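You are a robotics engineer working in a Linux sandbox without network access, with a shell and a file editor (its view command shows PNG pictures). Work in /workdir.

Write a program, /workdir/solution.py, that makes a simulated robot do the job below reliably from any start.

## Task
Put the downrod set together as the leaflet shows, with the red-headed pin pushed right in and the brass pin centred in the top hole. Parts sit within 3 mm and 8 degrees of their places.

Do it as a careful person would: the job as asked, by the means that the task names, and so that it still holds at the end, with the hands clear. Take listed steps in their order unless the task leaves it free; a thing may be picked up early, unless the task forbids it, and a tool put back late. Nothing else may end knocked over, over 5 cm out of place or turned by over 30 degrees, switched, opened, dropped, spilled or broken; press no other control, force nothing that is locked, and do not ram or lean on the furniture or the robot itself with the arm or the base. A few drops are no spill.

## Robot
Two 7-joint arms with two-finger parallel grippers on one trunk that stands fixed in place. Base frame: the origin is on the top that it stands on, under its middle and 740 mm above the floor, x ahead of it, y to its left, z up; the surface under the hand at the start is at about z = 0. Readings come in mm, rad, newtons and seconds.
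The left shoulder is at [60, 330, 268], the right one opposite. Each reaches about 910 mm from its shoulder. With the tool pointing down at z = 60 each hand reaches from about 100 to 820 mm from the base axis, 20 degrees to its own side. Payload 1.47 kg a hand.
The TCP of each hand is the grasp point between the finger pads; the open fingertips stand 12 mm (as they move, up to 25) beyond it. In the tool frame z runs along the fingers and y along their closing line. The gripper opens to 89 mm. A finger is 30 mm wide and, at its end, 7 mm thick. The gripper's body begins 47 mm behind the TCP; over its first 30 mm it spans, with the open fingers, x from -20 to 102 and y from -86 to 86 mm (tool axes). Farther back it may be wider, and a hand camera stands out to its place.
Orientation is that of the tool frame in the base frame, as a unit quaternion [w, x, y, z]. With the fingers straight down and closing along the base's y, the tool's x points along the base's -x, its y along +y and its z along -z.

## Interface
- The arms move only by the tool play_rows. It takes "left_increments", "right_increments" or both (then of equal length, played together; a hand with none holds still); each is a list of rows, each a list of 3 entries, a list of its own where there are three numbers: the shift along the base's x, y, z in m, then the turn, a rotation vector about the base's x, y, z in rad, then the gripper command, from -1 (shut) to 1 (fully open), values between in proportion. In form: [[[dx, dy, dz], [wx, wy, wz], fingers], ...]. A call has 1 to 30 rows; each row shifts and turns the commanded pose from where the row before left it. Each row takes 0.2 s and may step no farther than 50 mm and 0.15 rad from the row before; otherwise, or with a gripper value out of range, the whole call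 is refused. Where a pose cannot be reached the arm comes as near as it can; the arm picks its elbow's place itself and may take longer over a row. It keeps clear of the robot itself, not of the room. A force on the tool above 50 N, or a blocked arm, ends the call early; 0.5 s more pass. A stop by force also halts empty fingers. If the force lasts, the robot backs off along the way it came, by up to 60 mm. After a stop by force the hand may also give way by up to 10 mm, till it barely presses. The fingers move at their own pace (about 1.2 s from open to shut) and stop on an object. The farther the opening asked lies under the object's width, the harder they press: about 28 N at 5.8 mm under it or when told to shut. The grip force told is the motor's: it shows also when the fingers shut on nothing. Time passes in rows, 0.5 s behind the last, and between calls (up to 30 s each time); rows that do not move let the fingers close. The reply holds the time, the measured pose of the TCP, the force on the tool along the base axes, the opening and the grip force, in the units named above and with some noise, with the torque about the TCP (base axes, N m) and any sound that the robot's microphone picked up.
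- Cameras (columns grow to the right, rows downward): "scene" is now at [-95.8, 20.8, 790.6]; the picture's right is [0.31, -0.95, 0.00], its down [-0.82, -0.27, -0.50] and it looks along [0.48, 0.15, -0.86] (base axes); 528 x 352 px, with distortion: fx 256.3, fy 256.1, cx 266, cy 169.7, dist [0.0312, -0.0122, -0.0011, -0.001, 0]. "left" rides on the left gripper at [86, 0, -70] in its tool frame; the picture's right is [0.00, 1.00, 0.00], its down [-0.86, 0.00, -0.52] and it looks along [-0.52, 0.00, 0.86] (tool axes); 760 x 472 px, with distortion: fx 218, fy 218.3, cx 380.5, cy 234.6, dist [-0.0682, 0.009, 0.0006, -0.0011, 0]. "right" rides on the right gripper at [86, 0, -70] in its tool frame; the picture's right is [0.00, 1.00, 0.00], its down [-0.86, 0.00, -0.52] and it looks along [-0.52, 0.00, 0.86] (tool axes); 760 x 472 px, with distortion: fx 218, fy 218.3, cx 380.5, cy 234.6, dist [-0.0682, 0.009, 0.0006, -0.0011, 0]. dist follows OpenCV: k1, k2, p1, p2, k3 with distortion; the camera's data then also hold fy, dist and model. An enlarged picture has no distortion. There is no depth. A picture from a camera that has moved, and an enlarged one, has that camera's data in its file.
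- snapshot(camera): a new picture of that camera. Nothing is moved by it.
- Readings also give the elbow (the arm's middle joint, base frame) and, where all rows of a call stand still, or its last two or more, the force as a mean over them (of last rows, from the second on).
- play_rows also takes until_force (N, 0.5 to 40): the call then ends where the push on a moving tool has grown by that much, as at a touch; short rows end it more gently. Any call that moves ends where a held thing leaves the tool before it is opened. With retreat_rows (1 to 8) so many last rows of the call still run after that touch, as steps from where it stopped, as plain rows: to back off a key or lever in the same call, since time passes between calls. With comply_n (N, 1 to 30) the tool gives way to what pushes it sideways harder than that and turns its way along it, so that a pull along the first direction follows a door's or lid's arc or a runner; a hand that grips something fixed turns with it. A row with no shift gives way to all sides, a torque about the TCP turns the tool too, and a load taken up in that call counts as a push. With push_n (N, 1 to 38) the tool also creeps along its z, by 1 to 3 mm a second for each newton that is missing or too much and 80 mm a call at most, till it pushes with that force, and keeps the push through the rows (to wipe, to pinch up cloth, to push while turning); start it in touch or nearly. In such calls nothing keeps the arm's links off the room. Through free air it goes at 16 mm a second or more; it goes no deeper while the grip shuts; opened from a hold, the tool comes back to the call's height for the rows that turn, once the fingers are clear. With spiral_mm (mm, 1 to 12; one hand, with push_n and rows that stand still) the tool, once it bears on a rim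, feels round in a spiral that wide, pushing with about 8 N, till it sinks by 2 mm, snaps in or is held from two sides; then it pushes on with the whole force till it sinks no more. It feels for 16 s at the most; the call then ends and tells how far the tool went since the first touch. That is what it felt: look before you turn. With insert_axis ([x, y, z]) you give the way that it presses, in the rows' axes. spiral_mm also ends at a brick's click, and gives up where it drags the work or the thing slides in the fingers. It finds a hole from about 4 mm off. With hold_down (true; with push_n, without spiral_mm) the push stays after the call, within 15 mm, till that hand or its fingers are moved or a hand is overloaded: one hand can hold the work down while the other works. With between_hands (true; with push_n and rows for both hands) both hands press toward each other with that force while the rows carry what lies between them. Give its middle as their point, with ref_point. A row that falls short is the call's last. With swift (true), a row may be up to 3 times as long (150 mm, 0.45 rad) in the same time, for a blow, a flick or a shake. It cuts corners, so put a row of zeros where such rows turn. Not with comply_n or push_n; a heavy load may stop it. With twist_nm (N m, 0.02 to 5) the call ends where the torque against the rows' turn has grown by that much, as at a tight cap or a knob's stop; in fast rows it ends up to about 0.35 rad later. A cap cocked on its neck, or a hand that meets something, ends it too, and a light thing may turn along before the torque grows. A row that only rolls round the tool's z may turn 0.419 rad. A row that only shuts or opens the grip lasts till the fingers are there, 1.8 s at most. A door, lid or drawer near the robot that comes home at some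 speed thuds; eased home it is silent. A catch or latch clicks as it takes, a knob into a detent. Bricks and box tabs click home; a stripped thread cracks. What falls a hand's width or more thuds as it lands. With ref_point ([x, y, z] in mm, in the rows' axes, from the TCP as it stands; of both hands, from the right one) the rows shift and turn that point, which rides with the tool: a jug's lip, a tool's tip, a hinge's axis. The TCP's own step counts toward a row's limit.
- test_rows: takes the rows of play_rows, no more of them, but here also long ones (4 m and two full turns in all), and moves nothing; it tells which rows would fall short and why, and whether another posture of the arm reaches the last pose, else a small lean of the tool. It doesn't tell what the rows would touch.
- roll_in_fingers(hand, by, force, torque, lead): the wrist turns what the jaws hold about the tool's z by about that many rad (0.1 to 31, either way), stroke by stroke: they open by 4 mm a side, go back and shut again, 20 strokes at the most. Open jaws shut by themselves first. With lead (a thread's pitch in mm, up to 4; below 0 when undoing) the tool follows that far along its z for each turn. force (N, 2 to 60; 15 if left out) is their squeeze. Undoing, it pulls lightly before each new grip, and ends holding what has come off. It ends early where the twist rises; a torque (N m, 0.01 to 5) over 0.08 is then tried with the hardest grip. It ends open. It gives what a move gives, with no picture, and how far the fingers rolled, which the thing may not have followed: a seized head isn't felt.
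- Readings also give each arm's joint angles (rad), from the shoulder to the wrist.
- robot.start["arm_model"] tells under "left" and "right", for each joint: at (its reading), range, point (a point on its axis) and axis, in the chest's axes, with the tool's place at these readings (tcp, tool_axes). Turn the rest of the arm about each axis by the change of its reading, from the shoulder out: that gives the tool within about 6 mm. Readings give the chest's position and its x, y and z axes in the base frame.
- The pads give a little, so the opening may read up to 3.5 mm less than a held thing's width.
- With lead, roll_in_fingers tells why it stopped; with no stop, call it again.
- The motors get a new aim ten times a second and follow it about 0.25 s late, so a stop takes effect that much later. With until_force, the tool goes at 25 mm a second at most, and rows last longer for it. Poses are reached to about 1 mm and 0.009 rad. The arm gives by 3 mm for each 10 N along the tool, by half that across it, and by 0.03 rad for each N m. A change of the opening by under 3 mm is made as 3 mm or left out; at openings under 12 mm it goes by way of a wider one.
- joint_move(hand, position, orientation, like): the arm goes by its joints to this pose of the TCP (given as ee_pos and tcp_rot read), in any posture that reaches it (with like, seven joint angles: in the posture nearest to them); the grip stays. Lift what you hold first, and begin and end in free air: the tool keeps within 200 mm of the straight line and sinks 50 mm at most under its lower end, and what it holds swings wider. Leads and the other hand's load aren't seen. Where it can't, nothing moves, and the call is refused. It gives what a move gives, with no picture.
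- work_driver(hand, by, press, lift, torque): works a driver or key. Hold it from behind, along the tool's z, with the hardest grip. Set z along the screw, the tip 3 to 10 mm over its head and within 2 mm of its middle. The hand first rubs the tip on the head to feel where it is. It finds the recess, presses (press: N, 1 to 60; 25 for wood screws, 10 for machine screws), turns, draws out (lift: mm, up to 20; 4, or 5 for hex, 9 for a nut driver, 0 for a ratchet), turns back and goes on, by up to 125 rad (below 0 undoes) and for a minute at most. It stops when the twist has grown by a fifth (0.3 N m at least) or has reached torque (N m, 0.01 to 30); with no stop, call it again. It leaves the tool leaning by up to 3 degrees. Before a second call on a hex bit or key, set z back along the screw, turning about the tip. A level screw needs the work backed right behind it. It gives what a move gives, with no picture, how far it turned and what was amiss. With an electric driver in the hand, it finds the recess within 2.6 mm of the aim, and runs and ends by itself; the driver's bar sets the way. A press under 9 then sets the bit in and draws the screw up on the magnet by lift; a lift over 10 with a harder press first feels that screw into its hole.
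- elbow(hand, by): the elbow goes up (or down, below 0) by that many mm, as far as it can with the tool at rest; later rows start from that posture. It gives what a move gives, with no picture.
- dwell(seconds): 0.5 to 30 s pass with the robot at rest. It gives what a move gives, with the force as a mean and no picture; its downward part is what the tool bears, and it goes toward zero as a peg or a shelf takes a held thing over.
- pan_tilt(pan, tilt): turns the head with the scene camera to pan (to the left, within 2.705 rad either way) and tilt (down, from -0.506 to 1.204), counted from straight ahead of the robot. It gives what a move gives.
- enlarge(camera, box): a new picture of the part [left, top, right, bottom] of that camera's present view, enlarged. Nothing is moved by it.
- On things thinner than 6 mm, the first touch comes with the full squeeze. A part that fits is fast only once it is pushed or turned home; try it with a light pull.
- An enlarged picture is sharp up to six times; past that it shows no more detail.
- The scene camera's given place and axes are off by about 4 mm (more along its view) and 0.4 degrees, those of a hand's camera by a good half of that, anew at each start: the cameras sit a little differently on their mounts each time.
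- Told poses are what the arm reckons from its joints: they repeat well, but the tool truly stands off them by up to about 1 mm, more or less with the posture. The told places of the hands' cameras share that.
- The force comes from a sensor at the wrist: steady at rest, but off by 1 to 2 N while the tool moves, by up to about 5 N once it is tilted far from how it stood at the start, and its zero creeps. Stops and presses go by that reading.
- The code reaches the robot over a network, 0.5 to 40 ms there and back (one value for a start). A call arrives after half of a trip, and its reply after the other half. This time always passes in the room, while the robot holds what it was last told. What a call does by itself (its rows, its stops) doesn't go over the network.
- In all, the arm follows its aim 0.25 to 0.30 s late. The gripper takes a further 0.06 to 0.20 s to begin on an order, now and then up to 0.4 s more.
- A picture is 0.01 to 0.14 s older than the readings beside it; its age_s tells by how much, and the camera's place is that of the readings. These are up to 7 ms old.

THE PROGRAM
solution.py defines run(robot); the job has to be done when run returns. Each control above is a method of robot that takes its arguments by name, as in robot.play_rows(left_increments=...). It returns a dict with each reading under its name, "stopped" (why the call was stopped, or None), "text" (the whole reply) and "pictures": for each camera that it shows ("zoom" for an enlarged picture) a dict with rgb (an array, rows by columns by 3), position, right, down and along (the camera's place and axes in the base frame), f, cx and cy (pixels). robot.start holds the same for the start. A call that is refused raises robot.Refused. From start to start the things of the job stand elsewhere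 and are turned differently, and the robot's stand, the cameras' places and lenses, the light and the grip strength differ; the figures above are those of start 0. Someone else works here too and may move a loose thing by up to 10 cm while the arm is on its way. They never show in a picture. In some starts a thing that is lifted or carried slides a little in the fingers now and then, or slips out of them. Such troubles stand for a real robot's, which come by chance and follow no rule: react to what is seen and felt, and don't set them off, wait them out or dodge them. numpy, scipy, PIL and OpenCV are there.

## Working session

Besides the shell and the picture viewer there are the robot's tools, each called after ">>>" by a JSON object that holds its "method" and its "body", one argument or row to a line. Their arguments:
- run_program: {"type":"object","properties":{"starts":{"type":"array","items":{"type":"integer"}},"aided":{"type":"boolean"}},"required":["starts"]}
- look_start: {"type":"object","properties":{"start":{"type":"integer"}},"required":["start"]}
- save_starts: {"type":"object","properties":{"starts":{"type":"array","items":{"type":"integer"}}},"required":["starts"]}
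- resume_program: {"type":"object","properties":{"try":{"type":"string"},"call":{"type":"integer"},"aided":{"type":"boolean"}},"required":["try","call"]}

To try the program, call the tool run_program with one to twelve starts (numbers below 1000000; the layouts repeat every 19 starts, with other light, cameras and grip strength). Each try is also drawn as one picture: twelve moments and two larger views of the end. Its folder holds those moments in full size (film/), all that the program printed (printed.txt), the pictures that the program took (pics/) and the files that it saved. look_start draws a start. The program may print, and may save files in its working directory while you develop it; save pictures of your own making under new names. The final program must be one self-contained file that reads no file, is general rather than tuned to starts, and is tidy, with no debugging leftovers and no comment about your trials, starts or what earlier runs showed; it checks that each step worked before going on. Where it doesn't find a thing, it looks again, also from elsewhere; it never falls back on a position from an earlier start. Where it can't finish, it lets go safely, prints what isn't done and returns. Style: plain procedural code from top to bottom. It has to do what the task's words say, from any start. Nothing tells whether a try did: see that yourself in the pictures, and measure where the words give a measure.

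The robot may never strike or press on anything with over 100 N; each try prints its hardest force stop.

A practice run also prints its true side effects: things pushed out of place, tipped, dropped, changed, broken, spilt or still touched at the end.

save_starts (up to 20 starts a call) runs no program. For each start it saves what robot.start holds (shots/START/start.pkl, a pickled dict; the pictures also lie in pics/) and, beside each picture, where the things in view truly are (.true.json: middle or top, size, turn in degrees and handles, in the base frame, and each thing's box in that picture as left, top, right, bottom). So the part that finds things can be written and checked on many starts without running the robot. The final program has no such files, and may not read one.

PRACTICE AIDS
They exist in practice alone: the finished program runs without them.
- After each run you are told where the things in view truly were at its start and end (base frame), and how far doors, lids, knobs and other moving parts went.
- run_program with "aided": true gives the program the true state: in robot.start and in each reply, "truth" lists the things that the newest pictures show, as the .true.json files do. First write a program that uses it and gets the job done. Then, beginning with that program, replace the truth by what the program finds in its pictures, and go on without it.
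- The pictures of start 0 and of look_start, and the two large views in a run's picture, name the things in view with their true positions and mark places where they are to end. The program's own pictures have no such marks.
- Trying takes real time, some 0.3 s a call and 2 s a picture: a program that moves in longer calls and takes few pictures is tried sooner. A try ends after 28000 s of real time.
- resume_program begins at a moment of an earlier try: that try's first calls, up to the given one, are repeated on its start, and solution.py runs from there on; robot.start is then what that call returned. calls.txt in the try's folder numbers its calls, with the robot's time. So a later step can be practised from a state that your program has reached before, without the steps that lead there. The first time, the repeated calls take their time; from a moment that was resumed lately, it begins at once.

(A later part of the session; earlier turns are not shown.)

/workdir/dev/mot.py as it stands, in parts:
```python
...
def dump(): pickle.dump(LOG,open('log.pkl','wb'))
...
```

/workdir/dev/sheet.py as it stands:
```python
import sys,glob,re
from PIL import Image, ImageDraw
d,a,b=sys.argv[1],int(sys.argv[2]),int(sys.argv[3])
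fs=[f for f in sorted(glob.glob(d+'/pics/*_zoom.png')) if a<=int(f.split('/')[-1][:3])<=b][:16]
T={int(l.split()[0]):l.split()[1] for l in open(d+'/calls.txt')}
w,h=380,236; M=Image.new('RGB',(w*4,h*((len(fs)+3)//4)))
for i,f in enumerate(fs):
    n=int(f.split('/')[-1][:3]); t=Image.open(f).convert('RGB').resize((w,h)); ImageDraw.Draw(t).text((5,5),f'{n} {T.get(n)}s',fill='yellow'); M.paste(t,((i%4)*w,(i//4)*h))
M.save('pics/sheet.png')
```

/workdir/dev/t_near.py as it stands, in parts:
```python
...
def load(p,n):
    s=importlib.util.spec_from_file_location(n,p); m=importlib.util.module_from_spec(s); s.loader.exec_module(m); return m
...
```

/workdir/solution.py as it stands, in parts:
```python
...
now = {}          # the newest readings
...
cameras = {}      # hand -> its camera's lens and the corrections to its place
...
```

```bash
cd /workdir && cat src/f_steps.py
```

```text
# ---------------------------------------------------------------- the steps of the leaflet

def begin(robot):
    """Draws both arms in, finds the leaflet and then the parts."""
    for store in (now, aim, jaws, cameras, held, holds, way_out, parked, baulked, botched, barred,
                  parts, measured, lost, fitted, world):
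        store.clear()
    now.update(robot.start)
    for hand in SIDE:
        aim[hand], jaws[hand] = pose_of(hand), 20.0
        cameras[hand] = dict(lens=plain_view(robot.start["pictures"][hand]), known=False,
                             tilt=np.zeros(3), shift=np.zeros(3), mount=np.zeros(6))
    for hand, side in SIDE.items():
        origin, axes = aim[hand]
        untwist = turn(-UP * side * now[hand + "_joint angles"][6] / 3)
        move(robot, hand, (flat(origin) + 360 * UP, untwist @ axes))
        azimuth = bearing(origin - SHOULDER[hand])
        drawn_in = SHOULDER[hand] + 220 * heading(azimuth) + 360 * UP, tool_axes(azimuth + 1.4 * side)
        play(robot, hand, swing(hand, aim[hand], drawn_in))
    sightings = []
    for pan in (0.0, 0.45, -0.45):
        robot.pan_tilt(pan=pan, tilt=0.9)
        picture = robot.enlarge(camera="scene", box=[66, 30, 462, 294])["pictures"]["zoom"]
        sightings.append(find_leaflet(plain_view(picture)))
        world["leaflet"], score = max(sightings, key=lambda found: found[1])
        if score > 0.6:
            break
    if score < 0.45:
        del world["leaflet"]
        raise Setback("cannot find the leaflet")
    for hand in SIDE:
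        park(robot, hand)


def tool_at(name, seat, hole, depth, side):
    """The tool's pose that holds a pin's tip this far past the middle of a hole, from one end and at one roll."""
    way = side[0] * hole[1]
    tip = hole[0] + depth * way + UP * PIN_HOLES[name]["aim"]
    return tool_for(seat, tool_axes(bearing(way), 0, side[1]), tip, -way)


def lanes(name, seat, hole):
    """The ways in which a hand can bring a pin to a hole, with their poses, their room and their cost.

    Only loose parts may stand in them."""
    wall, home, points = PIN_HOLES[name]["wall"], PIN_HOLES[name]["home"], hand_points(23 if name == "red" else 16)
    fixed, loose = obstacles_but(*parts), obstacles_but(name, "coupling", "rod", *fitted)
    found = []
    for side in itertools.product((1, -1), PIN_HOLES[name]["rolls"]):
        poses = [tool_at(name, seat, hole, depth, side) for depth in (-wall - PIN_HOLES[name]["lead"], -wall, home)]
        if clearance(poses, points, fixed) > 4:
            room = clearance(poses, points, loose)
            for hand in SIDE:
                cost = strain(hand, poses[0]) + 10 * abs(side[1]) + 20 - np.clip(room, 0, 20) + 25 * (room < 4)
                found.append(dict(hand=hand, side=side, poses=poses, points=points, room=room, cost=cost))
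    return [lane for lane in found if lane["cost"] < np.inf and reluctance(lane["hand"]) < 60]


def awkwardness(spot, angle):
    """A cost for building the set at this spot with its holes at this bearing: how well the pins can get in."""
    total = 0.0
    for name, hole in PIN_HOLES.items():
        ways = lanes(name, hole["hold"], (spot + hole["height"] * UP, heading(angle)))
        best = sorted(min([lane["cost"] for lane in ways if lane["hand"] == hand], default=np.inf) for hand in SIDE)
        total += best[0] + 0.4 * min(best[1], 80)
    return total


def set_coupling(robot):
    """Stands the coupling where both hands have room to work, and checks the cameras on it."""
    placer = fetch(robot, "coupling")
    put_down(robot, placer, awkwardness)
    if "coupling" not in parts:
        raise Setback("the coupling does not stand upright yet")
    seen = calibrate(robot, placer)
    if not (seen and cameras[other(placer)]["known"]):
        seen |= calibrate(robot, other(placer))
    if not seen:
        raise Setback("neither hand can get round the coupling")
    if awkwardness(flat(parts["coupling"][0]), bearing(parts["coupling"][1][:, 0])) == np.inf:
        raise Setback("the coupling does not stand with its cross hole where the hands can get at it")
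    measured.add("coupling")


def fit_rod(robot):
    """Stands the rod in the socket with its lower hole in line with the socket's."""
    if "coupling" not in measured:
        set_coupling(robot)
    hand = fetch(robot, "rod")
    if "coupling" not in measured:
        raise Setback("the coupling has been moved")

    def seats():
        """The tool's poses with the rod's foot on the socket's floor, for either way round."""
        socket, rod = parts["coupling"], compose(aim[hand], held[hand][1])
        angle = bearing(socket[1][:, 0]) - bearing(rod[1][:, 0])
        foot = flat(socket[0]) + SOCKET_FLOOR * UP
        return [tool_for(held[hand][1], turn(UP * (angle + half)) @ aim[hand][1], foot, UP) for half in (0, np.pi)]

    entry = SOCKET_TOP - SOCKET_FLOOR
    if not any(go(robot, hand, shifted(seat, UP * (entry + 32)), then=[seat])
               for seat in sorted(seats(), key=lambda pose: strain(hand, pose))):
        raise Setback("the rod cannot be brought over the coupling")
    measure_load(robot, hand)
    feel(robot, hand, shifted(min(seats(), key=lambda pose: unlike(pose, aim[hand])), UP * (entry + 12)), force=4)
    view = look(robot, hand, parts["coupling"][0] + 35 * UP, 48)
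    refit_coupling(view)
    measure_load(robot, hand, view)
    seat = min(seats(), key=lambda pose: unlike(pose, aim[hand]))
    way_out[hand] = shifted(seat, UP * (entry + 25))
    try:
        lower(robot, hand, seat, entry, 0.5)
        let_go(robot, hand, 20)
    finally:
        if hand not in held:
            parts["rod"] = flat(parts["coupling"][0]) + SOCKET_FLOOR * UP, parts["coupling"][1]
            fitted.extend(["coupling", "rod"])
    back_off(robot, hand)


def check_rod(robot):
    try:
        hand = measure_set(robot, 0.0)
        refit_coupling(look(robot, hand, parts["coupling"][0] + 15 * UP, 44))
        askew = wrap(2 * (bearing(parts["rod"][1][:, 0]) - bearing(parts["coupling"][1][:, 0]))) / 2
        if abs(askew) > 0.06 or abs(parts["rod"][0][2] - SOCKET_FLOOR) > 1.8:
            raise Setback(f"the rod's holes are {np.degrees(askew):.0f} degrees off, or it is not down")
    except Setback:
        fitted.clear()
        raise


def lower(robot, hand, seat, entry, short):
    """Lowers the load straight to short mm over the seat; it enters its mate entry mm over it."""
    for aside in [(0, 0), (1.2, 0), (-1.2, 0), (0, 1.2), (0, -1.2)]:
        line = shifted(seat, np.append(aside, 0))
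        feel(robot, hand, shifted(line, UP * (entry + 5)), force=4)
        if feel(robot, hand, shifted(line, UP * (entry - 8)), force=4, step=1.5):
            feel(robot, hand, shifted(seat, UP * short), force=5)
            if aim[hand][0][2] < seat[0][2] + short + 3:
                return
        move(robot, hand, shifted(aim[hand], UP * (seat[0][2] + entry + 5 - aim[hand][0][2])), step=10)
    raise Setback(f"the {TITLES[held[hand][0]]} would not go down")


def rod_top():
    return flat(parts["rod"][0]) + (SOCKET_FLOOR + ROD_LENGTH) * UP


def refit_coupling(view):
    """Measures the coupling again; what is fitted in it goes with it."""
    before = parts["coupling"]
    pose, score = fit("coupling", [view], before, [4, 4, 0.3, 0, 0, 0.05], 8)
    if score < 0.6 * USUAL_SCORE["coupling"]:
        measured.discard("coupling")
        raise Setback("the coupling is not where it was left")
    for name in fitted:
        parts[name] = shifted(parts[name], flat(pose[0] - before[0]))
    parts["coupling"] = pose


def refit_rod(view, twist):
    """Measures the rod's upper end again; the rest of the set goes with it."""
    before = rod_top() - ROD_LENGTH * UP, parts["rod"][1]
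    pose, score = fit("rod", [view], before, [4, 4, 0.5, 0.008, 0.008, twist], 10, pivot=ROD_LENGTH)
    if score < 0.55 * USUAL_SCORE["rod"]:
        raise Setback("the rod is not where it was left")
    foot = pose[0] + ROD_LENGTH * (pose[1][:, 2] - UP)
    for name in fitted:
        parts[name] = shifted(parts[name], flat(foot - before[0]))
    parts["rod"] = foot, turn(UP * bearing(pose[1][:, 0]))


def measure_set(robot, facing):
    """Looks down on the set, the camera turned by facing from the line of the holes; returns the hand used."""
    yaw = bearing(parts["rod"][1][:, 0]) + facing
    options = []
    for hand, half, more in itertools.product(SIDE, (0, np.pi), (0, 0.45, -0.45)):
        goal = rod_top() + 48 * UP, tool_axes(yaw + half + more)
        cost = strain(hand, goal) + 3 * reluctance(hand) + 20 * abs(more) + 0.02 * min(unlike(goal, aim[hand]), 300)
        options.append(dict(cost=cost, hand=hand, goal=goal, then=[], gap=max(jaws[hand], 50.0)))
    option = first_reached(robot, options)
    if option is None:
        raise Setback("no hand can get over the set")
    refit_rod(look(robot, option["hand"], rod_top() - 15 * UP, 34), 0 if facing else 0.08)
    return option["hand"]


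def thread(robot, name):
    """Slides a part down the rod as far as the hand can follow, and lets it go."""
    hand = fetch(robot, name)
    distance = max(SHAPES[below]["radius"] for below in fitted) + SHAPES[name]["radius"] + 5

    def seated(axes):
        return tool_for(held[hand][1], axes, flat(rod_top()) + SEATS[name] * UP, UP)

    def tight(tool):
        """Whether the opened hand would meet the rod or the part that was fitted last."""
        points, (origin, axes) = hand_points(gap_of(hand) + 12), relative(parts[fitted[-1]], tool)
        return (clearance([tool], points, np.array(boxes_of("rod", parts["rod"]))) < 4
                or gap_to(SHAPES[fitted[-1]], origin + points @ axes.T).min() < 1)

    def gap_over(seat):
        """How far over its seat the part has to be let go."""
        return max([0.7] + [z + 2 for z in range(0, 90, 2) if tight(shifted(seat, UP * z))])

    options = []
    for yaw in np.arange(12) * np.pi / 6:
        axes = turn(UP * (yaw - yaw_of(aim[hand][1]))) @ aim[hand][1]
        beside = tool_for(held[hand][1], axes, rod_top() + 25 * UP - distance * heading(yaw), UP)
        lowest = shifted(seated(axes), UP * gap_over(seated(axes)))
        room = clearance([lowest], hand_points(gap_of(hand) + 12), obstacles_but(*fitted))
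        options.append(dict(cost=strain(hand, lowest) + strain(hand, beside) - room if room > 2 else np.inf,
                            hand=hand, goal=beside, then=[shifted(lowest, 100 * UP), lowest]))
    if first_reached(robot, options) is None:
        raise Setback(f"the {TITLES[name]} cannot be brought over the rod")
    refit_rod(look(robot, hand, rod_top() - 15 * UP, 34), 0)
    measure_load(robot, hand)
    seat, entry = seated(aim[hand][1]), rod_top()[2] - SEATS[name]
    way_out[hand] = shifted(seat, UP * (entry + 25))
    try:
        move(robot, hand, way_out[hand], step=20)
        lower(robot, hand, seat, entry - dict(cover=32).get(name, 0), gap_over(seat))
        let_go(robot, hand)
        way_out[hand] = flat(seat[0]) + UP * (rod_top()[2] + 48), seat[1]
    finally:
        if hand not in held:
            parts[name] = flat(rod_top()) + SEATS[name] * UP, LEVEL
            fitted.append(name)
    back_off(robot, hand)


def check_seat(robot, name):
    """Looks, from more sides if need be, whether a part is down on its seat."""
    for facing in (0.0, np.pi / 2, np.pi / 4):
        view = sighting(robot, measure_set(robot, facing), name, 12)
        pose, score = fit(name, [view], parts[name], [1, 1, 5, 0.03, 0.03, 0], 8)
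        if score > 0.56 * USUAL_SCORE[name] and abs(pose[0][2] - SEATS[name]) < 2.5 and pose[1][2, 2] > np.cos(0.1):
            return
    forget(name)
    raise Setback(f"the {TITLES[name]} is not on its seat")


def hole_of(name):
    """The middle and the direction of a pin's hole."""
    origin, axes = parts["coupling" if name == "red" else "rod"]
    return flat(origin) + PIN_HOLES[name]["height"] * UP, axes[:, 0]


def refit_hole(robot, hand, name, way):
    """Looks at a pin's hole and the held pin together, and measures the hole again; returns the view."""
    pin = compose(pose_of(hand), held[hand][1])
    ends = pin[0] + SHAPES[name]["height"] * pin[1][:, 2], hole_of(name)[0] + (PIN_HOLES[name]["wall"] + 6) * way
    view = look(robot, hand, np.mean(ends, 0), max(apart(*ends) / 2, 46 if name == "red" else 38))
    if name == "red":
        refit_coupling(view)
    else:
        refit_rod(view, 0)
    return view


def feed(robot, hand, name, way):
    """Feeds a pin in by short steps that give way to what pushes it aside; returns how deep its tip gets.

    The set stands loose, so a pin that is stuck shows by pushing it along."""
    home = PIN_HOLES[name]["home"] + (0.5 if name == "red" else 0.0)

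    def depth():
        return (compose(pose_of(hand), held[hand][1])[0] - hole_of(name)[0]) @ way

    free = steady_force(robot, hand, aim[hand])
    push, stalls = np.zeros(3), 0
    for _ in range(20):
        before = depth()
        for _ in range(3):
            aside = push - way * (way @ push)
            aside[2] -= np.clip(aside[2], 0, 0.6)
            aside *= np.linalg.norm(aside) > 0.45
            ahead = 0.0 if way @ push < -0.7 and aside.any() else np.clip(home - depth(), 0, 1.6)
            push = steady_force(robot, hand, shifted(aim[hand], ahead * way + np.clip(0.3 * aside, -0.6, 0.6))) - free
        refit_hole(robot, hand, name, way)
        stalls = stalls + 1 if depth() < before + 1.5 else 0
        if depth() > home - 0.7 or stalls >= (2 if depth() > home - 4 else 3):
            break
    return depth()


def fit_pin(robot, name):
    """Slides a pin into its hole, at least so far that it stays there."""
    wall, home = PIN_HOLES[name]["wall"], PIN_HOLES[name]["home"]
    ways = [lane for lane in lanes(name, PIN_HOLES[name]["hold"], hole_of(name)) if lane["hand"] not in baulked]
    if not ways:
        baulked.clear()
        raise Setback(f"no hand can bring the {TITLES[name]} to its hole")
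    best = min(ways, key=lambda lane: lane["cost"])
    if best["room"] < 4:
        for hand in list(held):
            put_down(robot, hand)
        make_room(robot, name, best["poses"], best["points"])
        raise Setback(f"a part stood in the way of the {TITLES[name]}")
    hand = fetch(robot, name, {lane["hand"] for lane in ways if lane["room"] >= 4})
    option = first_reached(robot, [dict(lane, goal=shifted(lane["poses"][0], 50 * UP * (name == "red")),
                                        then=lane["poses"])
                                   for lane in lanes(name, held[hand][1], hole_of(name))
                                   if lane["hand"] == hand and lane["room"] > 2
                                   and clearance(lane["poses"], lane["points"], obstacles_but()) > 0.2])
    if option is None:
        baulked.add(hand)
        raise Setback(f"the {hand} hand cannot bring the {TITLES[name]} to its hole")
    way, way_out[hand] = option["side"][0] * hole_of(name)[1], aim[hand]
    if not feel(robot, hand, option["poses"][0], force=4):
        raise Setback(f"something stands in the way of the {TITLES[name]}")
    way_out[hand] = aim[hand]

    def tool(depth):
        return tool_at(name, held[hand][1], hole_of(name), depth, option["side"])

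    for depth in (-wall - 8, -wall - 3):
        measure_load(robot, hand, refit_hole(robot, hand, name, way))
        move(robot, hand, tool(depth), step=8)
    try:
        if feed(robot, hand, name, way) < (-5 if name == "red" else 12):
            move(robot, hand, shifted(aim[hand], way * (way @ (tool(-wall - 8)[0] - aim[hand][0]))), step=2)
            refit_hole(robot, hand, name, way)
            raise Setback(f"the {TITLES[name]} would not go through its hole")
        let_go(robot, hand, 10)
        way_out[hand] = shifted(aim[hand], -22 * way)
    finally:
        if hand not in held:
            parts[name] = hole_of(name)[0] + home * way, axes_along(-way)
            fitted.append(name)
    back_off(robot, hand)
    baulked.clear()


def pin_offset(robot, name):
    """The hand that looked, how far a pin in its hole has yet to go, and the direction of its tip."""
    for facing in (np.pi / 2, np.pi / 2 + 0.6):
        hand = measure_set(robot, facing)
        view = look(robot, hand, hole_of(name)[0], 58 if name == "red" else 42)
        if name == "red":
            refit_coupling(view)
            view["screens"]["coupling"] = parts["coupling"]
        (middle, axis), home = hole_of(name), PIN_HOLES[name]["home"]
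        way = -axis * np.sign(axis @ parts[name][1][:, 2])
        frame = axes_along(-way)
        pose, score = max((fit(name, [view], (middle + (home - short) * way, frame), [0.3, 0.3, 2, 0.02, 0.04, 0], 1,
                               frame, pivot=home) for short in range(-6, 34, 3)),
                          key=lambda result: result[1])
        if score > 0.65 * USUAL_SCORE[name]:
            parts[name] = pose
            return hand, home - (pose[0] - middle) @ way, way
    forget(name)
    raise Setback(f"the {TITLES[name]} is not in its hole")


def check_pin(robot, name):
    """Measures how deep a pin is in, and pushes it with the edge of the shut fingers until it is right."""
    for _ in range(4):
        hand, short, way = pin_offset(robot, name)
        if short < 1.0 if name == "red" else abs(short) < 1.2:
            return
        middle, home = hole_of(name)[0], PIN_HOLES[name]["home"]
        way = way * np.sign(short)
        end = middle - way * (SHAPES[name]["height"] - home - (1.0 if name == "red" else 0.0))
        options = []
        for half, roll in itertools.product((0, np.pi), (0.0, 0.6, -0.6)):
            axes = tool_axes(bearing(way) + half, 0, roll)
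            pushed = end - 15 * way - axes @ [0, 3.5, fingertip(0) - 6], axes
            if clearance([pushed], hand_points(0), obstacles_but(name)) > 1:
                options.append(dict(cost=strain(hand, pushed) + 10 * abs(roll), hand=hand, gap=0.0,
                                    goal=shifted(pushed, -way * (abs(short) + 9)), then=[pushed]))
        option = first_reached(robot, options)
        if option is None:
            break
        way_out[hand] = aim[hand]
        feel(robot, hand, option["then"][0], force=6, step=1.5)
        back_off(robot, hand)
    raise Setback(f"the {TITLES[name]} is still {abs(short):.1f} mm from its place")


def retreat(robot):
    """Backs off after a setback, opening empty fingers first."""
    for hand in list(way_out):
        grip(robot, hand, jaws[hand])
        back_off(robot, hand)


def recover(robot, keep):
    """Backs off, looks round and finds what is lost. What is held is put down unless it is to be kept."""
    retreat(robot)
    for hand in set(SIDE) - parked:
        if go(robot, hand, (flat(aim[hand][0]) + UP * max(aim[hand][0][2], 280), aim[hand][1])):
            scan(robot, hand)
    search(robot, set(lost))
    for hand in [] if keep else list(held):
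        put_down(robot, hand)


def do_step(robot, name):
    if name == "coupling":
        search(robot, [*TITLES, "rest"])
        set_coupling(robot)
    elif name == "rod":
        if name not in fitted:
            fit_rod(robot)
        check_rod(robot)
    elif name in PINS:
        if name not in fitted:
            fit_pin(robot, name)
        check_pin(robot, name)
    else:
        if name not in fitted:
            thread(robot, name)
        check_seat(robot, name)


def finish(robot):
    """Lets go safely of whatever is still held and takes both hands away."""
    for attempt in range(3):
        try:
            retreat(robot)
            for hand in list(held) if attempt == 0 else []:
                put_down(robot, hand)
            for hand in list(held):
                feel(robot, hand, (flat(aim[hand][0]), aim[hand][1]))
                way_out[hand] = shifted(aim[hand], 60 * UP)
                let_go(robot, hand)
                back_off(robot, hand)
            for hand in SIDE:
                park(robot, hand)
            return
        except (Setback, robot.Refused) as setback:
            print(setback)


def run(robot):
    to_do, failures = list(TITLES), 0
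    try:
        begin(robot)
    except (Setback, robot.Refused) as setback:
        print(f"Nothing is done: {setback}")
        return
    while to_do and failures < 9:
        try:
            if failures:
                recover(robot, keep=failures % 3 != 2)
            do_step(robot, to_do[0])
            to_do, failures = to_do[1:], 0
        except (Setback, robot.Refused) as setback:
            print(f"{TITLES[to_do[0]]}: {setback}")
            failures += 4 if str(setback).startswith("cannot find") else 1
    finish(robot)
    print("Not done: " + ", ".join(TITLES[name] for name in to_do) if to_do else "The downrod set is together.")
```

```bash
cd /workdir && python3 dev/sheet.py runs/072_start378 226 290; cat src/b_parts.py
```

```text
# ---------------------------------------------------------------- the things of the job

def solid(profile, holes=()):
    """A solid of revolution from its (radius, z) profile; holes are the rims of its drillings.

    field tells the distance from it on a 0.2 mm grid of its section; skin is points all over it."""
    profile = np.array(profile, float)
    radius, height = profile.max(0)
    section = np.zeros((int(height * 5) + 300, int(radius * 5) + 150), np.uint8)
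    cv2.fillPoly(section, [np.round((profile * 5 + [0, 150]) * 16).astype(np.int32)], 1, shift=4)
    outside, inside = [cv2.distanceTransform(image, cv2.DIST_L2, 5) for image in (1 - section, section)]
    rims = np.vstack([np.linspace(a, b, int(np.linalg.norm(b - a) / 12) + 1, endpoint=False)
                      for a, b in zip(profile, np.roll(profile, -1, 0))])
    return dict(profile=profile, radius=radius, height=height, holes=list(holes), field=(outside - inside) / 5,
                skin=np.vstack([circle(r, z, 8 + 4 * int(r / 12)) for r, z in rims]))


def gap_to(shape, points):
    """How far points in the solid's own frame are from it, true up to 30 mm; below 0 inside it."""
    rows, columns = shape["field"].shape
    r = np.minimum(np.round(np.hypot(points[..., 0], points[..., 1]) * 5).astype(int), columns - 1)
    return shape["field"][np.clip(np.round(points[..., 2] * 5 + 150).astype(int), 0, rows - 1), r]


def skin_of(name, pose):
    return pose[0] + SHAPES[name]["skin"] @ pose[1].T


def middle_of(name, pose):
    return pose[0] + pose[1][:, 2] * SHAPES[name]["height"] / 2


def upright(pose):
    return pose[1][2, 2] > 0.98


def reversed_pose(name, pose):
    """The pose of the part in the same place with its ends swapped."""
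    return pose[0] + SHAPES[name]["height"] * pose[1][:, 2], pose[1] @ turn([np.pi, 0, 0])


def cross_hole(wall, z, radius):
    y, dz, _ = circle(radius, 0, 20).T
    return [np.column_stack([side * np.sqrt(wall ** 2 - y ** 2), y, z + dz]) for side in (1, -1)]


SOCKET_FLOOR, SOCKET_RADIUS, SOCKET_HOLE, SOCKET_TOP = 5.0, 16.0, 22.0, 36.0
ROD_RADIUS, ROD_HOLE, ROD_LENGTH = 10.5, 128.0, 145.0
RED_SHAFT, RED_SLOPE = 36.0, 0.11

SHAPES = dict(
    coupling=solid([(10.8, 0), (36, 0), (36, 4.5), (18, 4.5), (16, 6.5), (16, 36), (11.8, 36), (10.8, 34.2)],
                   cross_hole(SOCKET_RADIUS, SOCKET_HOLE, 3.25)
                   + [circle(2.7, 4.5, 14) + 27 * heading(np.radians(a)) for a in (45, 135, 225, 315)]),
    rod=solid([(8.6, 0), (9.7, 0), (10.5, 0.8), (10.5, 144.2), (9.7, 145), (8.6, 145)],
              cross_hole(ROD_RADIUS, 17, 3.2) + cross_hole(ROD_RADIUS, ROD_HOLE, 3.2)),
    red=solid([(0, 0), (1.2, 0), (3, 2.8), (3, 36), (6.5, 36), (6.5, 49), (5.7, 50), (0, 50)]),
    cover=solid([(38, 0), (40, 0), (40, 22), (37, 26), (28, 32), (16.7, 35), (16.7, 45.2), (15.9, 46),
                 (10.9, 46), (10.9, 32), (38, 22)]),
    ring=solid([(11.9, 0), (23.4, 0), (24, 0.6), (24, 10.4), (23.4, 11), (11.9, 11), (10.95, 9.9), (10.95, 1)]),
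    cup=solid([(11.2, 0), (22, 0), (28, 4), (32, 8), (40, 18), (46.4, 29), (49.3, 39), (50, 46), (48.4, 46),
               (47.5, 39), (44.5, 29), (38.5, 18.5), (31, 9), (27, 5), (22, 2.5), (11.2, 1.6)]),
    ball=solid([(12, 0), (15.5, 0), (19, 5), (21.2, 11), (22.5, 17), (23, 23), (23, 29), (22, 30), (12, 30),
                (11, 29), (11, 1)]),
    brass=solid([(0, 0), (1.2, 0), (3, 2.8), (3, 39.2), (1.2, 42), (0, 42)]),
)
PINS = ("red", "brass")
TITLES = dict(coupling="coupling", rod="rod", red="red-headed pin", cover="cover", ring="trim ring",
              cup="ceiling cup", ball="hanger ball", brass="brass pin")

# How high each part's lower face lies on the finished set.
SEATS = dict(cover=6.0, ring=52.4, cup=63.4, ball=66.0)

# A pin's hole: its height, the radius of its wall and how far past its middle the pin's tip belongs.
# The pin, in about this hold, starts lead before the wall and aim over the hole, with the hand at one of these rolls.
PIN_HOLES = dict(
    red=dict(height=SOCKET_HOLE, wall=SOCKET_RADIUS, home=RED_SHAFT - SOCKET_RADIUS, lead=20, aim=-1.0,
             hold=(np.array([54, 0, 20.5]), turn([0, -np.pi / 2, 0])), rolls=(0.6, -0.6, 0.8, -0.8)),
    brass=dict(height=SOCKET_FLOOR + ROD_HOLE, wall=ROD_RADIUS, home=SHAPES["brass"]["height"] / 2, lead=45, aim=0.4,
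               hold=(np.array([49, 0, 22.5]), turn([0, -np.pi / 2, 0])), rolls=(0.0, 0.3, -0.3)),
)

# For a lying pin: how far along it the middle of its coloured part is, and its radius there.
PIN_BELLIES = dict(red=(43, 6.5), brass=(21, 3.0))

# For a standing part: its width between the pads and the height of the fingertips on it.
GRIPS = dict(coupling=(32, 16), rod=(21, 112), cover=(33.3, 36), ring=(48, 1.5), cup=(5.5, 36), ball=(45.6, 18))
CUP_WALL, CUP_WEIGHT = 46.5, 0.75

# For a part that has fallen over: its width where it is widest, and how far along its z that is.
WAISTS = dict(coupling=(72, 2.5), rod=(21, 110), cover=(80, 11), ring=(48, 5.5), ball=(45.6, 24))

# The pin rest, a plate with five posts: x, y, half length, half width and height of each.
REST_BLOCKS = [(0, 0, 45, 32, 3.5), (-28, 22, 7, 2, 17), (-28, -2, 7, 2, 17), (-28, -17, 3, 4.5, 9.5),
               (28, 16, 7, 2, 17), (28, -16, 7, 2, 17)]


def wire_frame(blocks):
    """A thing known by the edges of its upright blocks, all but the first standing on the first."""
    lines, floor = [], blocks[0][4]
    for x, y, length, width, height in blocks:
        corners = [np.array([x + i * length, y + j * width, floor]) for i, j in ((1, 1), (1, -1), (-1, -1), (-1, 1))]
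        lines += zip(corners, np.roll(corners, 1, 0))
        lines += [(corner, flat(corner) + height * UP) for corner in corners if height > floor]
    points = [np.linspace(a, b, int(np.linalg.norm(b - a) / 2) + 2)[1:-1] for a, b in lines]
    tangents = [np.tile(unit(b - a), (len(line), 1)) for (a, b), line in zip(lines, points)]
    return dict(wires=(np.vstack(points), np.vstack(tangents)))


SHAPES["rest"] = wire_frame(REST_BLOCKS)

# What tells a standing part from above: level circles (radius, z) that are rims, and those of its colour.
SIGNS = dict(
    coupling=dict(rims=[(36, 4), (16, 36), (11, 36)], colour="pale", faces=[(22, 4), (32, 4)]),
    rod=dict(rims=[(10.5, 145)], colour="dark", faces=[(7, 50), (7, 80), (7, 110), (7, 140)]),
    cover=dict(rims=[(40, 2), (40, 22), (16.7, 46), (11, 46)], colour="dark", faces=[(24, 33), (34, 24)]),
    ring=dict(rims=[(24, 11), (11, 11)], colour="gold", faces=[(17.5, 11)]),
    cup=dict(rims=[(50, 46), (11.2, 1)], colour="dark", faces=[(44, 46), (30, 30)]),
    ball=dict(rims=[(23, 30), (11, 30)], colour="dark", faces=[(17, 30)]),
)

USUAL_SCORE = dict(coupling=0.58, rod=0.75, red=0.58, cover=0.7, ring=0.8, cup=0.76, ball=0.82, brass=0.74)

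# The leaflet is a sloping board; this is how dark its print is, coarsely.
LEAFLET_WIDTH, LEAFLET_FACE, LEAFLET_DEPTH, LEAFLET_SLOPE = 420.0, 300.0, 193.0, np.radians(62)
LEAFLET_PRINT = (
    ".+++++++++.+++..............",
    ".....++....++....+..+++...+.",
    "....+++....+....++..+#+..++.",
    "........#....+.....+....#+..",
    "..+#....#....#.....#...+##..",
    ".+##++..#....#....###...#+..",
    ".+++++..#....#+...###..+##+.",
    "........++..++++..+++.+####.",
    "++..##+..+##+.+++..+..+++++.",
    "...+.....+++..+..+###+......",
    ".+###..+##..+##+.#####+####.",
    "..##+.+###+.####.+###+#####+",
    "..+#...+##...##+.+###++####.",
    "..##+..###..+##+.####+.+##..",
    "..+++..+++..+++++.+++....+++",
)
```

View /workdir/pics/sheet.png

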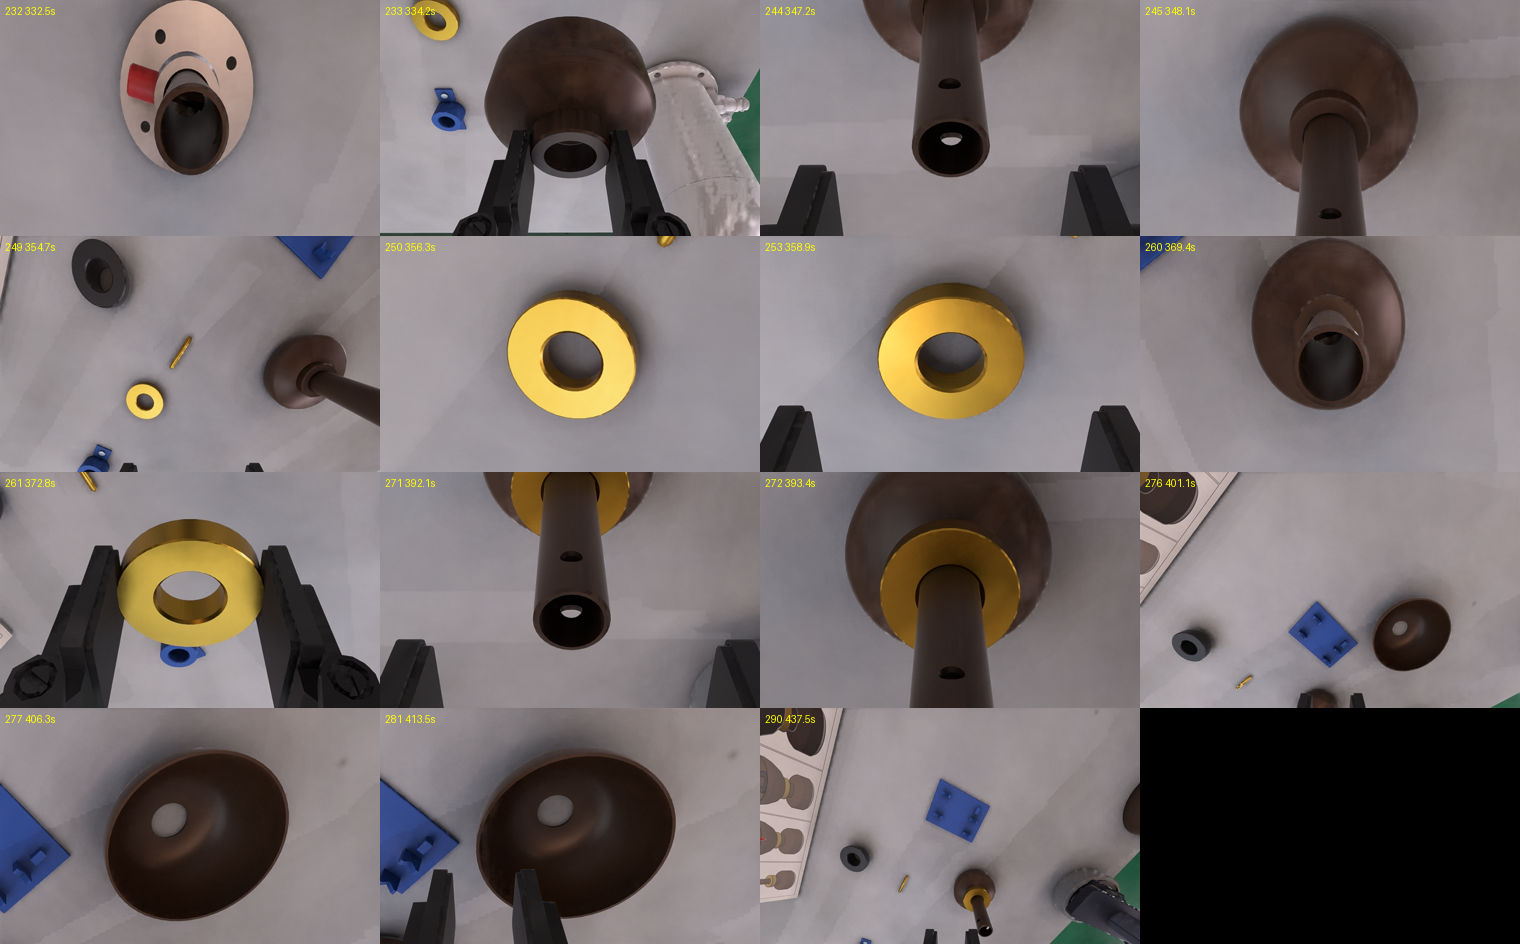

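```bash
cd /workdir && cat dev/build.sh; ls dev; cat dev/hooks.py 2>/dev/null | head -120
```

```text
#!/bin/bash
cd /workdir; cat src/[a-f]_*.py > solution.py; [ "$1" = final ] || cat dev/debug.py >> solution.py; python3 -m py_compile solution.py && wc -l solution.py
base.py
build.sh
debug.py
debug_deep.py
debug_keep.py
debug_plain.py
debug_resume.py
debug_spot.py
exp_dome.py
exp_drop.py
exp_inside.py
exp_inside2.py
exp_lean.py
exp_tumble.py
exp_two.py
exp_upset.py
feeds.py
final_037.py
final_040.py
final_049.py
final_052.py
final_068.py
final_070.py
final_e32.py
fk.py
layouts.py
meas.py
meas2.py
meas3.py
mont.py
mot.py
practice_059.py
rect.py
resume309.py
shapes0.py
sheet.py
show.py
sub.py
survey_data.py
t2.py
t3.py
t4.py
t_315.py
t_355.py
t_367.py
t_att.py
t_ball.py
t_ball2.py
t_detect.py
t_elbow.py
t_fallen.py
t_flip.py
t_gap.py
t_load.py
t_load2.py
t_near.py
t_noise.py
t_place.py
t_refit.py
t_rest.py
t_rest_mc.py
t_restfit.py
t_restopt.py
t_rod.py
t_rod11.py
t_rod2.py
t_scores.py
t_warm.py
tail309.py
tail340.py
tail367.py
unused.py
vis.py
warm.pkl
```

```bash
cd /workdir && cat dev/debug.py; echo ------; cat dev/tail340.py; echo -----; cat dev/exp_upset.py | head -60
```

```text
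# ---- development hooks
import pickle as _pk, sys as _sys, traceback as _tb, time as _time
_LOG=[]; _TXT=[]
np.set_printoptions(precision=2,suppress=True,linewidth=200)
def _say(*a): _TXT.append(f"{now.get('time_s',0):6.1f} "+' '.join(str(x) for x in a))
def _caller(k=2):
    f=_sys._getframe(k); n=[]
    while f and len(n)<2:
        if not f.f_code.co_name.startswith(('<','_')): n.append(f.f_code.co_name) if f.f_code.co_name not in ('travel','go','first_reached','fit_load','play') else 0
        f=f.f_back
    return '<'.join(n)
_hv=hand_view
def hand_view(hand,picture):
    v=_hv(hand,picture)
    if '_log' not in picture:
        picture['_log']=dict(tag=_caller(3),h=hand,jpg=cv2.imencode('.jpg',picture['rgb'],[1,96])[1],draw={},i=len(_LOG)); _LOG.append(picture['_log'])
    picture['_log']['view']={k:x for k,x in v.items() if k!='rgb'}; v['log']=picture['_log']; return v
_fit=fit
def fit(name,views,pose,spread,reach,frame=LEVEL,pivot=0.0):
    p,s=_fit(name,views,pose,spread,reach,frame,pivot); c=_caller()
    if not c.startswith(("find_","any_att","quartered")):
        _say('  fit',name,c,'#',[v['log']['i'] for v in views],f'{s:.2f}','at',p[0],'d',frame.T@(p[0]-pose[0]),'rot',np.degrees(frame.T@turn_between(pose[1],p[1])),f'yaw {np.degrees(bearing(p[1][:,0])):.1f}')
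        for v in views:
            v['log'].setdefault('fits',[]).append((name,pose,p,s))
            old=v['log']['draw'].get(name)
            if old is None or not c.startswith('pin_offset') or s>old[1]:
                v['log']['draw'][name]=(traced(name,v,p,*outline(SHAPES[name],(v['eye']-p[0])@p[1]))[1],s)
    return p,s
_play=play
def play(robot,hand,path,**o):
    try: return _play(robot,hand,path,**o)
    finally: _say(hand[0],_caller(),len(path),pose_of(hand)[0],f'yaw {np.degrees(yaw_of(pose_of(hand)[1])):.0f} lean {np.degrees(np.arccos(min(1,-pose_of(hand)[1][2,2]))):.0f}','F',now[hand+'_force'],'w',now[hand+'_grip_width'],'q',np.round(now[hand+'_joint angles'],1),(now['stopped'] or '')[:90],now['text'][now['text'].find('sound'):][:60] if 'sound' in now['text'] else '')
_reach=reachable
def reachable(robot,hand,path):
    class R:
        Refused=robot.Refused
        def test_rows(self,**k):
            r=robot.test_rows(**k); t=r['text']; _WHY[0]=t[t.find('('):].split(';')[0][:60]+f'/{len(list(k.values())[0])})'; return r
    _WHY=['refused']; ok=_reach(R(),hand,path)
    if not ok: _say('  unreachable',_WHY[0],hand,path[-1][0],f'yaw {np.degrees(yaw_of(path[-1][1])):.0f} lean {np.degrees(np.arccos(min(1,-path[-1][1][2,2]))):.0f}')
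    return ok
_scan=scan
def scan(robot,hand):
    old=dict(parts); _scan(robot,hand); _say('  scan #',len(_LOG)-1,{n:middle_of(n,p)[:2].round().tolist() for n,p in parts.items() if old.get(n) is not p},'rest' in world and (world['rest'][0][:2],round(np.degrees(bearing(world['rest'][1][:,0])))))
_cal=calibrate
def calibrate(robot,hand):
    r=_cal(robot,hand); _say('  cal',hand,cameras[hand]['mount']*[1,1,1,1e3,1e3,1e3],parts['coupling'][0],np.degrees(bearing(parts['coupling'][1][:,0]))); return r
_any=any_attitude
def any_attitude(name,views,point,yaw,reach,hints=()):
    p,s=_any(name,views,point,yaw,reach,hints); c=_caller()
    if s>0.45 or c.startswith('measure'): _say('  attitude',name,c,'#',[v['log']['i'] for v in views],f'{s:.2f}','mid',middle_of(name,p),'axis',p[1][:,2])
    if not c.startswith('find_') or s>0.45:
        for v in views: v['log']['draw'][name+str(round(s,2))]=(traced(name,v,p,*outline(SHAPES[name],(v['eye']-p[0])@p[1]))[1],s)
    return p,s
_steady=steady_force
def steady_force(robot,hand,goal):
    d=goal[0]-aim[hand][0]; f=_steady(robot,hand,goal); _TXT.pop(); _say('    step',d,'at',pose_of(hand)[0],'F',f); return f
_travel=travel
def travel(robot,hand,goal,then=()):
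    ok=_travel(robot,hand,goal,then); q=np.round(now[hand+'_joint angles'],1)
    if ok and str(q) not in _TXT[-1]: _say('  elbow',q,pose_of(hand)[0]-aim[hand][0])
    return ok
_take=take
def take(robot,hand,name,grasp):
    _say('  take',name,{k:round(float(grasp[k]),1) for k in('cost','room','direct')}); _take(robot,hand,name,grasp)
_step=do_step
def do_step(robot,name):
    _say('== STEP',name)
    try: _step(robot,name)
    except Setback as e: _say('!! SETBACK',e); raise
_run=run
def run(robot):
    try: _run(robot)
    finally:
        _pk.dump(_LOG,open('log.pkl','wb')); open('log.txt','w').write('\n'.join(_TXT)+'\n')
_go=go
def go(robot,hand,goal,then=()):
    n=len(_TXT); ok=_go(robot,hand,goal,then)
    if not ok and not (len(_TXT)>n and 'unreachable' in _TXT[-1]): _say('  no way',hand,goal[0],f'yaw {np.degrees(yaw_of(goal[1])):.0f} strain {strain(hand,goal):.0f} room {room_for(hand,[goal]):.1f} from room {room_for(hand,[aim[hand]]):.1f}')
    return ok
_mr=make_room
def make_room(robot,name,poses,points):
    placed=poses[0][0]+points@poses[0][1].T
    _say('  make_room',name,poses[0][0],'leaflet',leaflet_gap(placed).min(),'boxes',box_gaps(placed,obstacles_but(name)).min(0),'low',placed[:,2].min(),{n:middle_of(n,p).round().tolist() for n,p in parts.items()})
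    return _mr(robot,name,poses,points)
------
_begin=begin
def begin(robot):
    start=dict(robot.dwell(seconds=0.5)); start['pictures']={h:robot.snapshot(camera=h)['pictures'][h] for h in SIDE}
    class R:
        def __getattr__(s,k): return start if k=='start' else getattr(robot,k)
    _begin(R())
    o=np.array([195.,85,0.]); A=turn(UP*np.radians(30))
    parts.update(coupling=(o,A),rod=(o+5*UP,A),cover=(o+6*UP,LEVEL),ring=(o+52.4*UP,LEVEL),red=(o+22*UP+20*A[:,0],axes_along(-A[:,0])))
    fitted.extend(['coupling','rod','red','cover','ring']); measured.add('coupling')
    for h,mount in {'left': [1.2, 0.0, 2.9, 1.52, -2.1, 1.82], 'right': [0.68, -1.88, -3.56, 1.7, -3.75, 1.02]}.items():
        c=cameras[h]; c.update(known=True,mount=np.array(mount)/[1,1,1,1e3,1e3,1e3])
        now.update(robot.dwell(seconds=0.5)); p=robot.enlarge(camera=h,box=[180,25,580,273])['pictures']['zoom']
        c['tilt']+=turn_between(hand_view(h,p)['tool'][1],pose_of(h)[1]); c['shift']+=pose_of(h)[0]-hand_view(h,p)['tool'][0]
    lost['cup']=np.array([250.,-80,20])
    world['holder']=np.array([370,355,0.])
    search(robot,['cup','ball','brass','rest'])

_step4=do_step
def do_step(robot,name):
    if name not in ('coupling','rod','red','cover','ring'): _step4(robot,name)
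-----

_RNG=np.random.default_rng(); _ROUNDS=3
def _upset(robot):
    """practice only: turn the cup over on purpose"""
    global standing_grasps
    keep=standing_grasps
    def steep(name,origin,axes):
        if name!='cup': yield from keep(name,origin,axes); return
        for yaw,side in itertools.product(np.radians(np.arange(0,360,15)),(CUP_WALL,-CUP_WALL)):
            tool=tool_axes(yaw,0.85); contact=origin+UP*31
            yield dict(pose=(contact-tool@[15,side,fingertip(5)],tool),width=5.5,gap=24.5,cost=0,direct=True)
    standing_grasps=steep
    try: hand=pick(robot,'cup')
    finally: standing_grasps=keep
    seat=held[hand][1]; options=[]
    for _ in range(1500):
        spot=np.array([_RNG.uniform(150,480),_RNG.uniform(-330,330),0]); axes=tool_axes(_RNG.uniform(0,6.28),-1.42)
        skin=skin_of('cup',seat)@axes.T; h=max(-skin[:,2].min()+1,6-(hand_points(30)@axes[2]).min())
        goal=(flat(spot-axes@middle_of('cup',seat))+h*UP,axes)
        others=obstacles_but(); others=others[others[:,6]>20]
        if box_gaps(spot[None],others).min()>85 and leaflet_gap(spot[None])[0]>90 and strain(hand,goal)<40 and room_for(hand,[goal,drawn_back(goal)])>3 and strain(hand,drawn_back(goal))<60:
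            options.append(dict(cost=_RNG.uniform(),hand=hand,goal=shifted(goal,70*UP),then=[goal,drawn_back(goal)]))
    o=first_reached(robot,options)
    if o is None: raise Setback('staging: no place')
    feel(robot,hand,o['then'][0]); let_go(robot,hand,14); move(robot,hand,drawn_back(aim[hand]),8); move(robot,hand,shifted(aim[hand],60*UP)); forget('cup')
_step3=do_step; _left=[_ROUNDS]
_take3=take; _notes=[]
def take(robot,hand,name,grasp):
    if name=='cup': _notes.append(f"{'IN' if grasp['gap']==0 else 'wall'}@{middle_of(name,parts[name]).round()}z{parts[name][1][2,2]:.2f}")
    _take3(robot,hand,name,grasp)
def do_step(robot,name):
    while name=='cup' and _left[0]>0 and name not in fitted:
        _left[0]-=1
        try:
            for h in list(held): put_down(robot,h)
            _say('== UPSET'); _upset(robot)
        except Setback as e:
            print('staging setback',e); recover(robot,False); continue
        _notes.clear(); t=now['time_s']; ok=False; _say('== RIGHT IT')
        for k in range(4):
            try:
                if k: recover(robot,keep=k%3!=2)
                hand=fetch(robot,'cup'); ok=True; break
            except Setback as e: _notes.append(f'[{e}]'); _say('!! SETBACK',e)
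        print(' '.join(_notes),ok,f"{now['time_s']-t:.0f}s")
    _step3(robot,name)
```

```bash
cd /workdir && dev/build.sh && sed -i 's/while to_do and failures < 9:/while to_do and failures < 3:/' solution.py && cat >> solution.py <<'E'
_appr=approach
def approach(robot,name,hands,aside):
    if name=='cup': _pk.dump(dict(parts=parts,world=world,fitted=fitted,lost=lost,aim=aim,cameras={h:{k:v for k,v in c.items() if k!='lens'} for h,c in cameras.items()}),open(f"state_{int(now['time_s'])}.pkl",'wb'))
    return _appr(robot,name,hands,aside)
E
```

```text
2221 solution.py
```

>>> {"method": "run_program", "body": {
  "starts": [378]
}}

```text
start 378: the program ran to its end; ended at 584 s after 396 calls; force stops 0; side effects: none; picture: runs/073_start378/film.png
truly, at the start (base frame, mm): motor coupling middle [191.0, 104.0, 18.0], turned 108.0 degrees; short downrod middle [370.0, 355.0, 73.0], turned -60.0 degrees; red-headed pin middle [172.0, -18.0, 5.0], turned 27.0 degrees; coupling cover middle [217.0, 219.0, 23.0], turned 30.0 degrees; trim ring middle [345.0, 209.0, 6.0], turned -10.0 degrees; ceiling cup middle [219.0, -118.0, 23.0], turned 66.0 degrees; hanger ball middle [424.0, 114.0, 15.0], turned -2.0 degrees; brass pin middle [333.0, 136.0, 3.0], turned -95.0 degrees; downrod leaflet middle [593.0, 36.0, 133.0], turned -98.0 degrees
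truly, at the end (base frame, mm): motor coupling middle [199.0, 84.0, 18.0], turned 165.0 degrees; short downrod middle [199.0, 84.0, 78.0], turned -13.0 degrees; coupling cover middle [199.0, 84.0, 29.0], turned -43.0 degrees; trim ring middle [199.0, 84.0, 58.0], turned -78.0 degrees; ceiling cup middle [199.0, 84.0, 86.0], turned 15.0 degrees; hanger ball middle [199.0, 84.0, 81.0], turned -91.0 degrees; brass pin middle [199.0, 84.0, 133.0], turned 167.0 degrees
cover: the cover slipped out of the fingers
cover: the cover slipped out of the fingers
ceiling cup: the ceiling cup slipped out of the fingers
The downrod set is together.
```

```bash
cd /workdir && grep -n "cal \|SETBACK" runs/073_start378/log.txt | head; sed -n 1,12p runs/072_start378/calls.txt; python3 - <<'E'
import glob,json,re
for f in sorted(glob.glob('runs/072_start378/pics/*_zoom.json'),key=lambda f:int(f.split('/')[-1].split('_')[0])):
    n=int(f.split('/')[-1].split('_')[0])
    if 270<n<380:
        d=json.load(open(f)); print(n,[round(x) for x in d['position']],round(d['f']))
E
grep enlarge runs/072_start378/calls.txt | awk '$1>200 && $1<340' | tr '\n' ';'
```

```text
36:  81.8   cal left [ 0.96 -1.06  0.83  0.01  0.87  1.05] [212.2   79.65   0.02] 164.80053359341534
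43: 118.5   cal right [ 1.12 -1.46 -1.52  1.8   2.4   2.37] [212.05  79.81  -0.06] 164.79983709893153
181: 284.8 !! SETBACK the cover slipped out of the fingers
200: 312.1 !! SETBACK the cover slipped out of the fingers
266: 412.6 !! SETBACK the ceiling cup slipped out of the fingers
1 2.6 s play_rows
2 5.0 s play_rows
3 7.3 s play_rows
4 13.1 s play_rows
5 14.2 s pan_tilt
6 14.3 s enlarge
7 15.7 s test_rows
8 18.3 s play_rows
9 18.3 s test_rows
10 22.9 s play_rows
11 22.9 s test_rows
12 28.2 s play_rows
271 [285, 61, 269] 1091
272 [285, 61, 269] 1290
276 [355, -103, 278] 369
277 [355, -103, 278] 865
281 [312, -145, 177] 608
290 [309, -37, 351] 369
295 [317, 20, 331] 369
299 [238, 107, 331] 369
302 [237, -64, 331] 369
306 [436, 1, 450] 369
310 [436, 281, 450] 369
316 [437, -280, 450] 369
319 [337, -120, 331] 369
324 [335, 121, 331] 369
331 [363, -410, 331] 369
337 [361, 410, 331] 369
342 [516, -119, 331] 369
345 [515, 121, 331] 369
350 [517, -399, 330] 369
356 [516, 400, 331] 369
362 [258, -35, 331] 369
367 [-54, -74, 262] 369
368 [-54, -74, 262] 555
371 [79, -31, 329] 369
201 285.9 s enlarge;202 286.1 s enlarge;212 305.6 s enlarge;213 305.8 s enlarge;216 308.6 s enlarge;217 309.0 s enlarge;220 311.3 s enlarge;227 322.5 s enlarge;228 322.7 s enlarge;237 340.4 s enlarge;238 340.6 s enlarge;241 343.8 s enlarge;242 344.7 s enlarge;246 348.1 s enlarge;255 360.3 s enlarge;259 364.5 s enlarge;263 374.1 s enlarge;266 380.6 s enlarge;269 384.7 s enlarge;273 393.4 s enlarge;278 406.3 s enlarge;281 413.5 s enlarge;286 426.6 s enlarge;292 438.7 s enlarge;298 450.6 s enlarge;302 458.3 s enlarge;305 461.7 s enlarge;310 472.7 s enlarge;315 485.8 s enlarge;321 499.4 s enlarge;325 511.7 s enlarge;326 516.3 s enlarge;329 523.7 s enlarge;
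```

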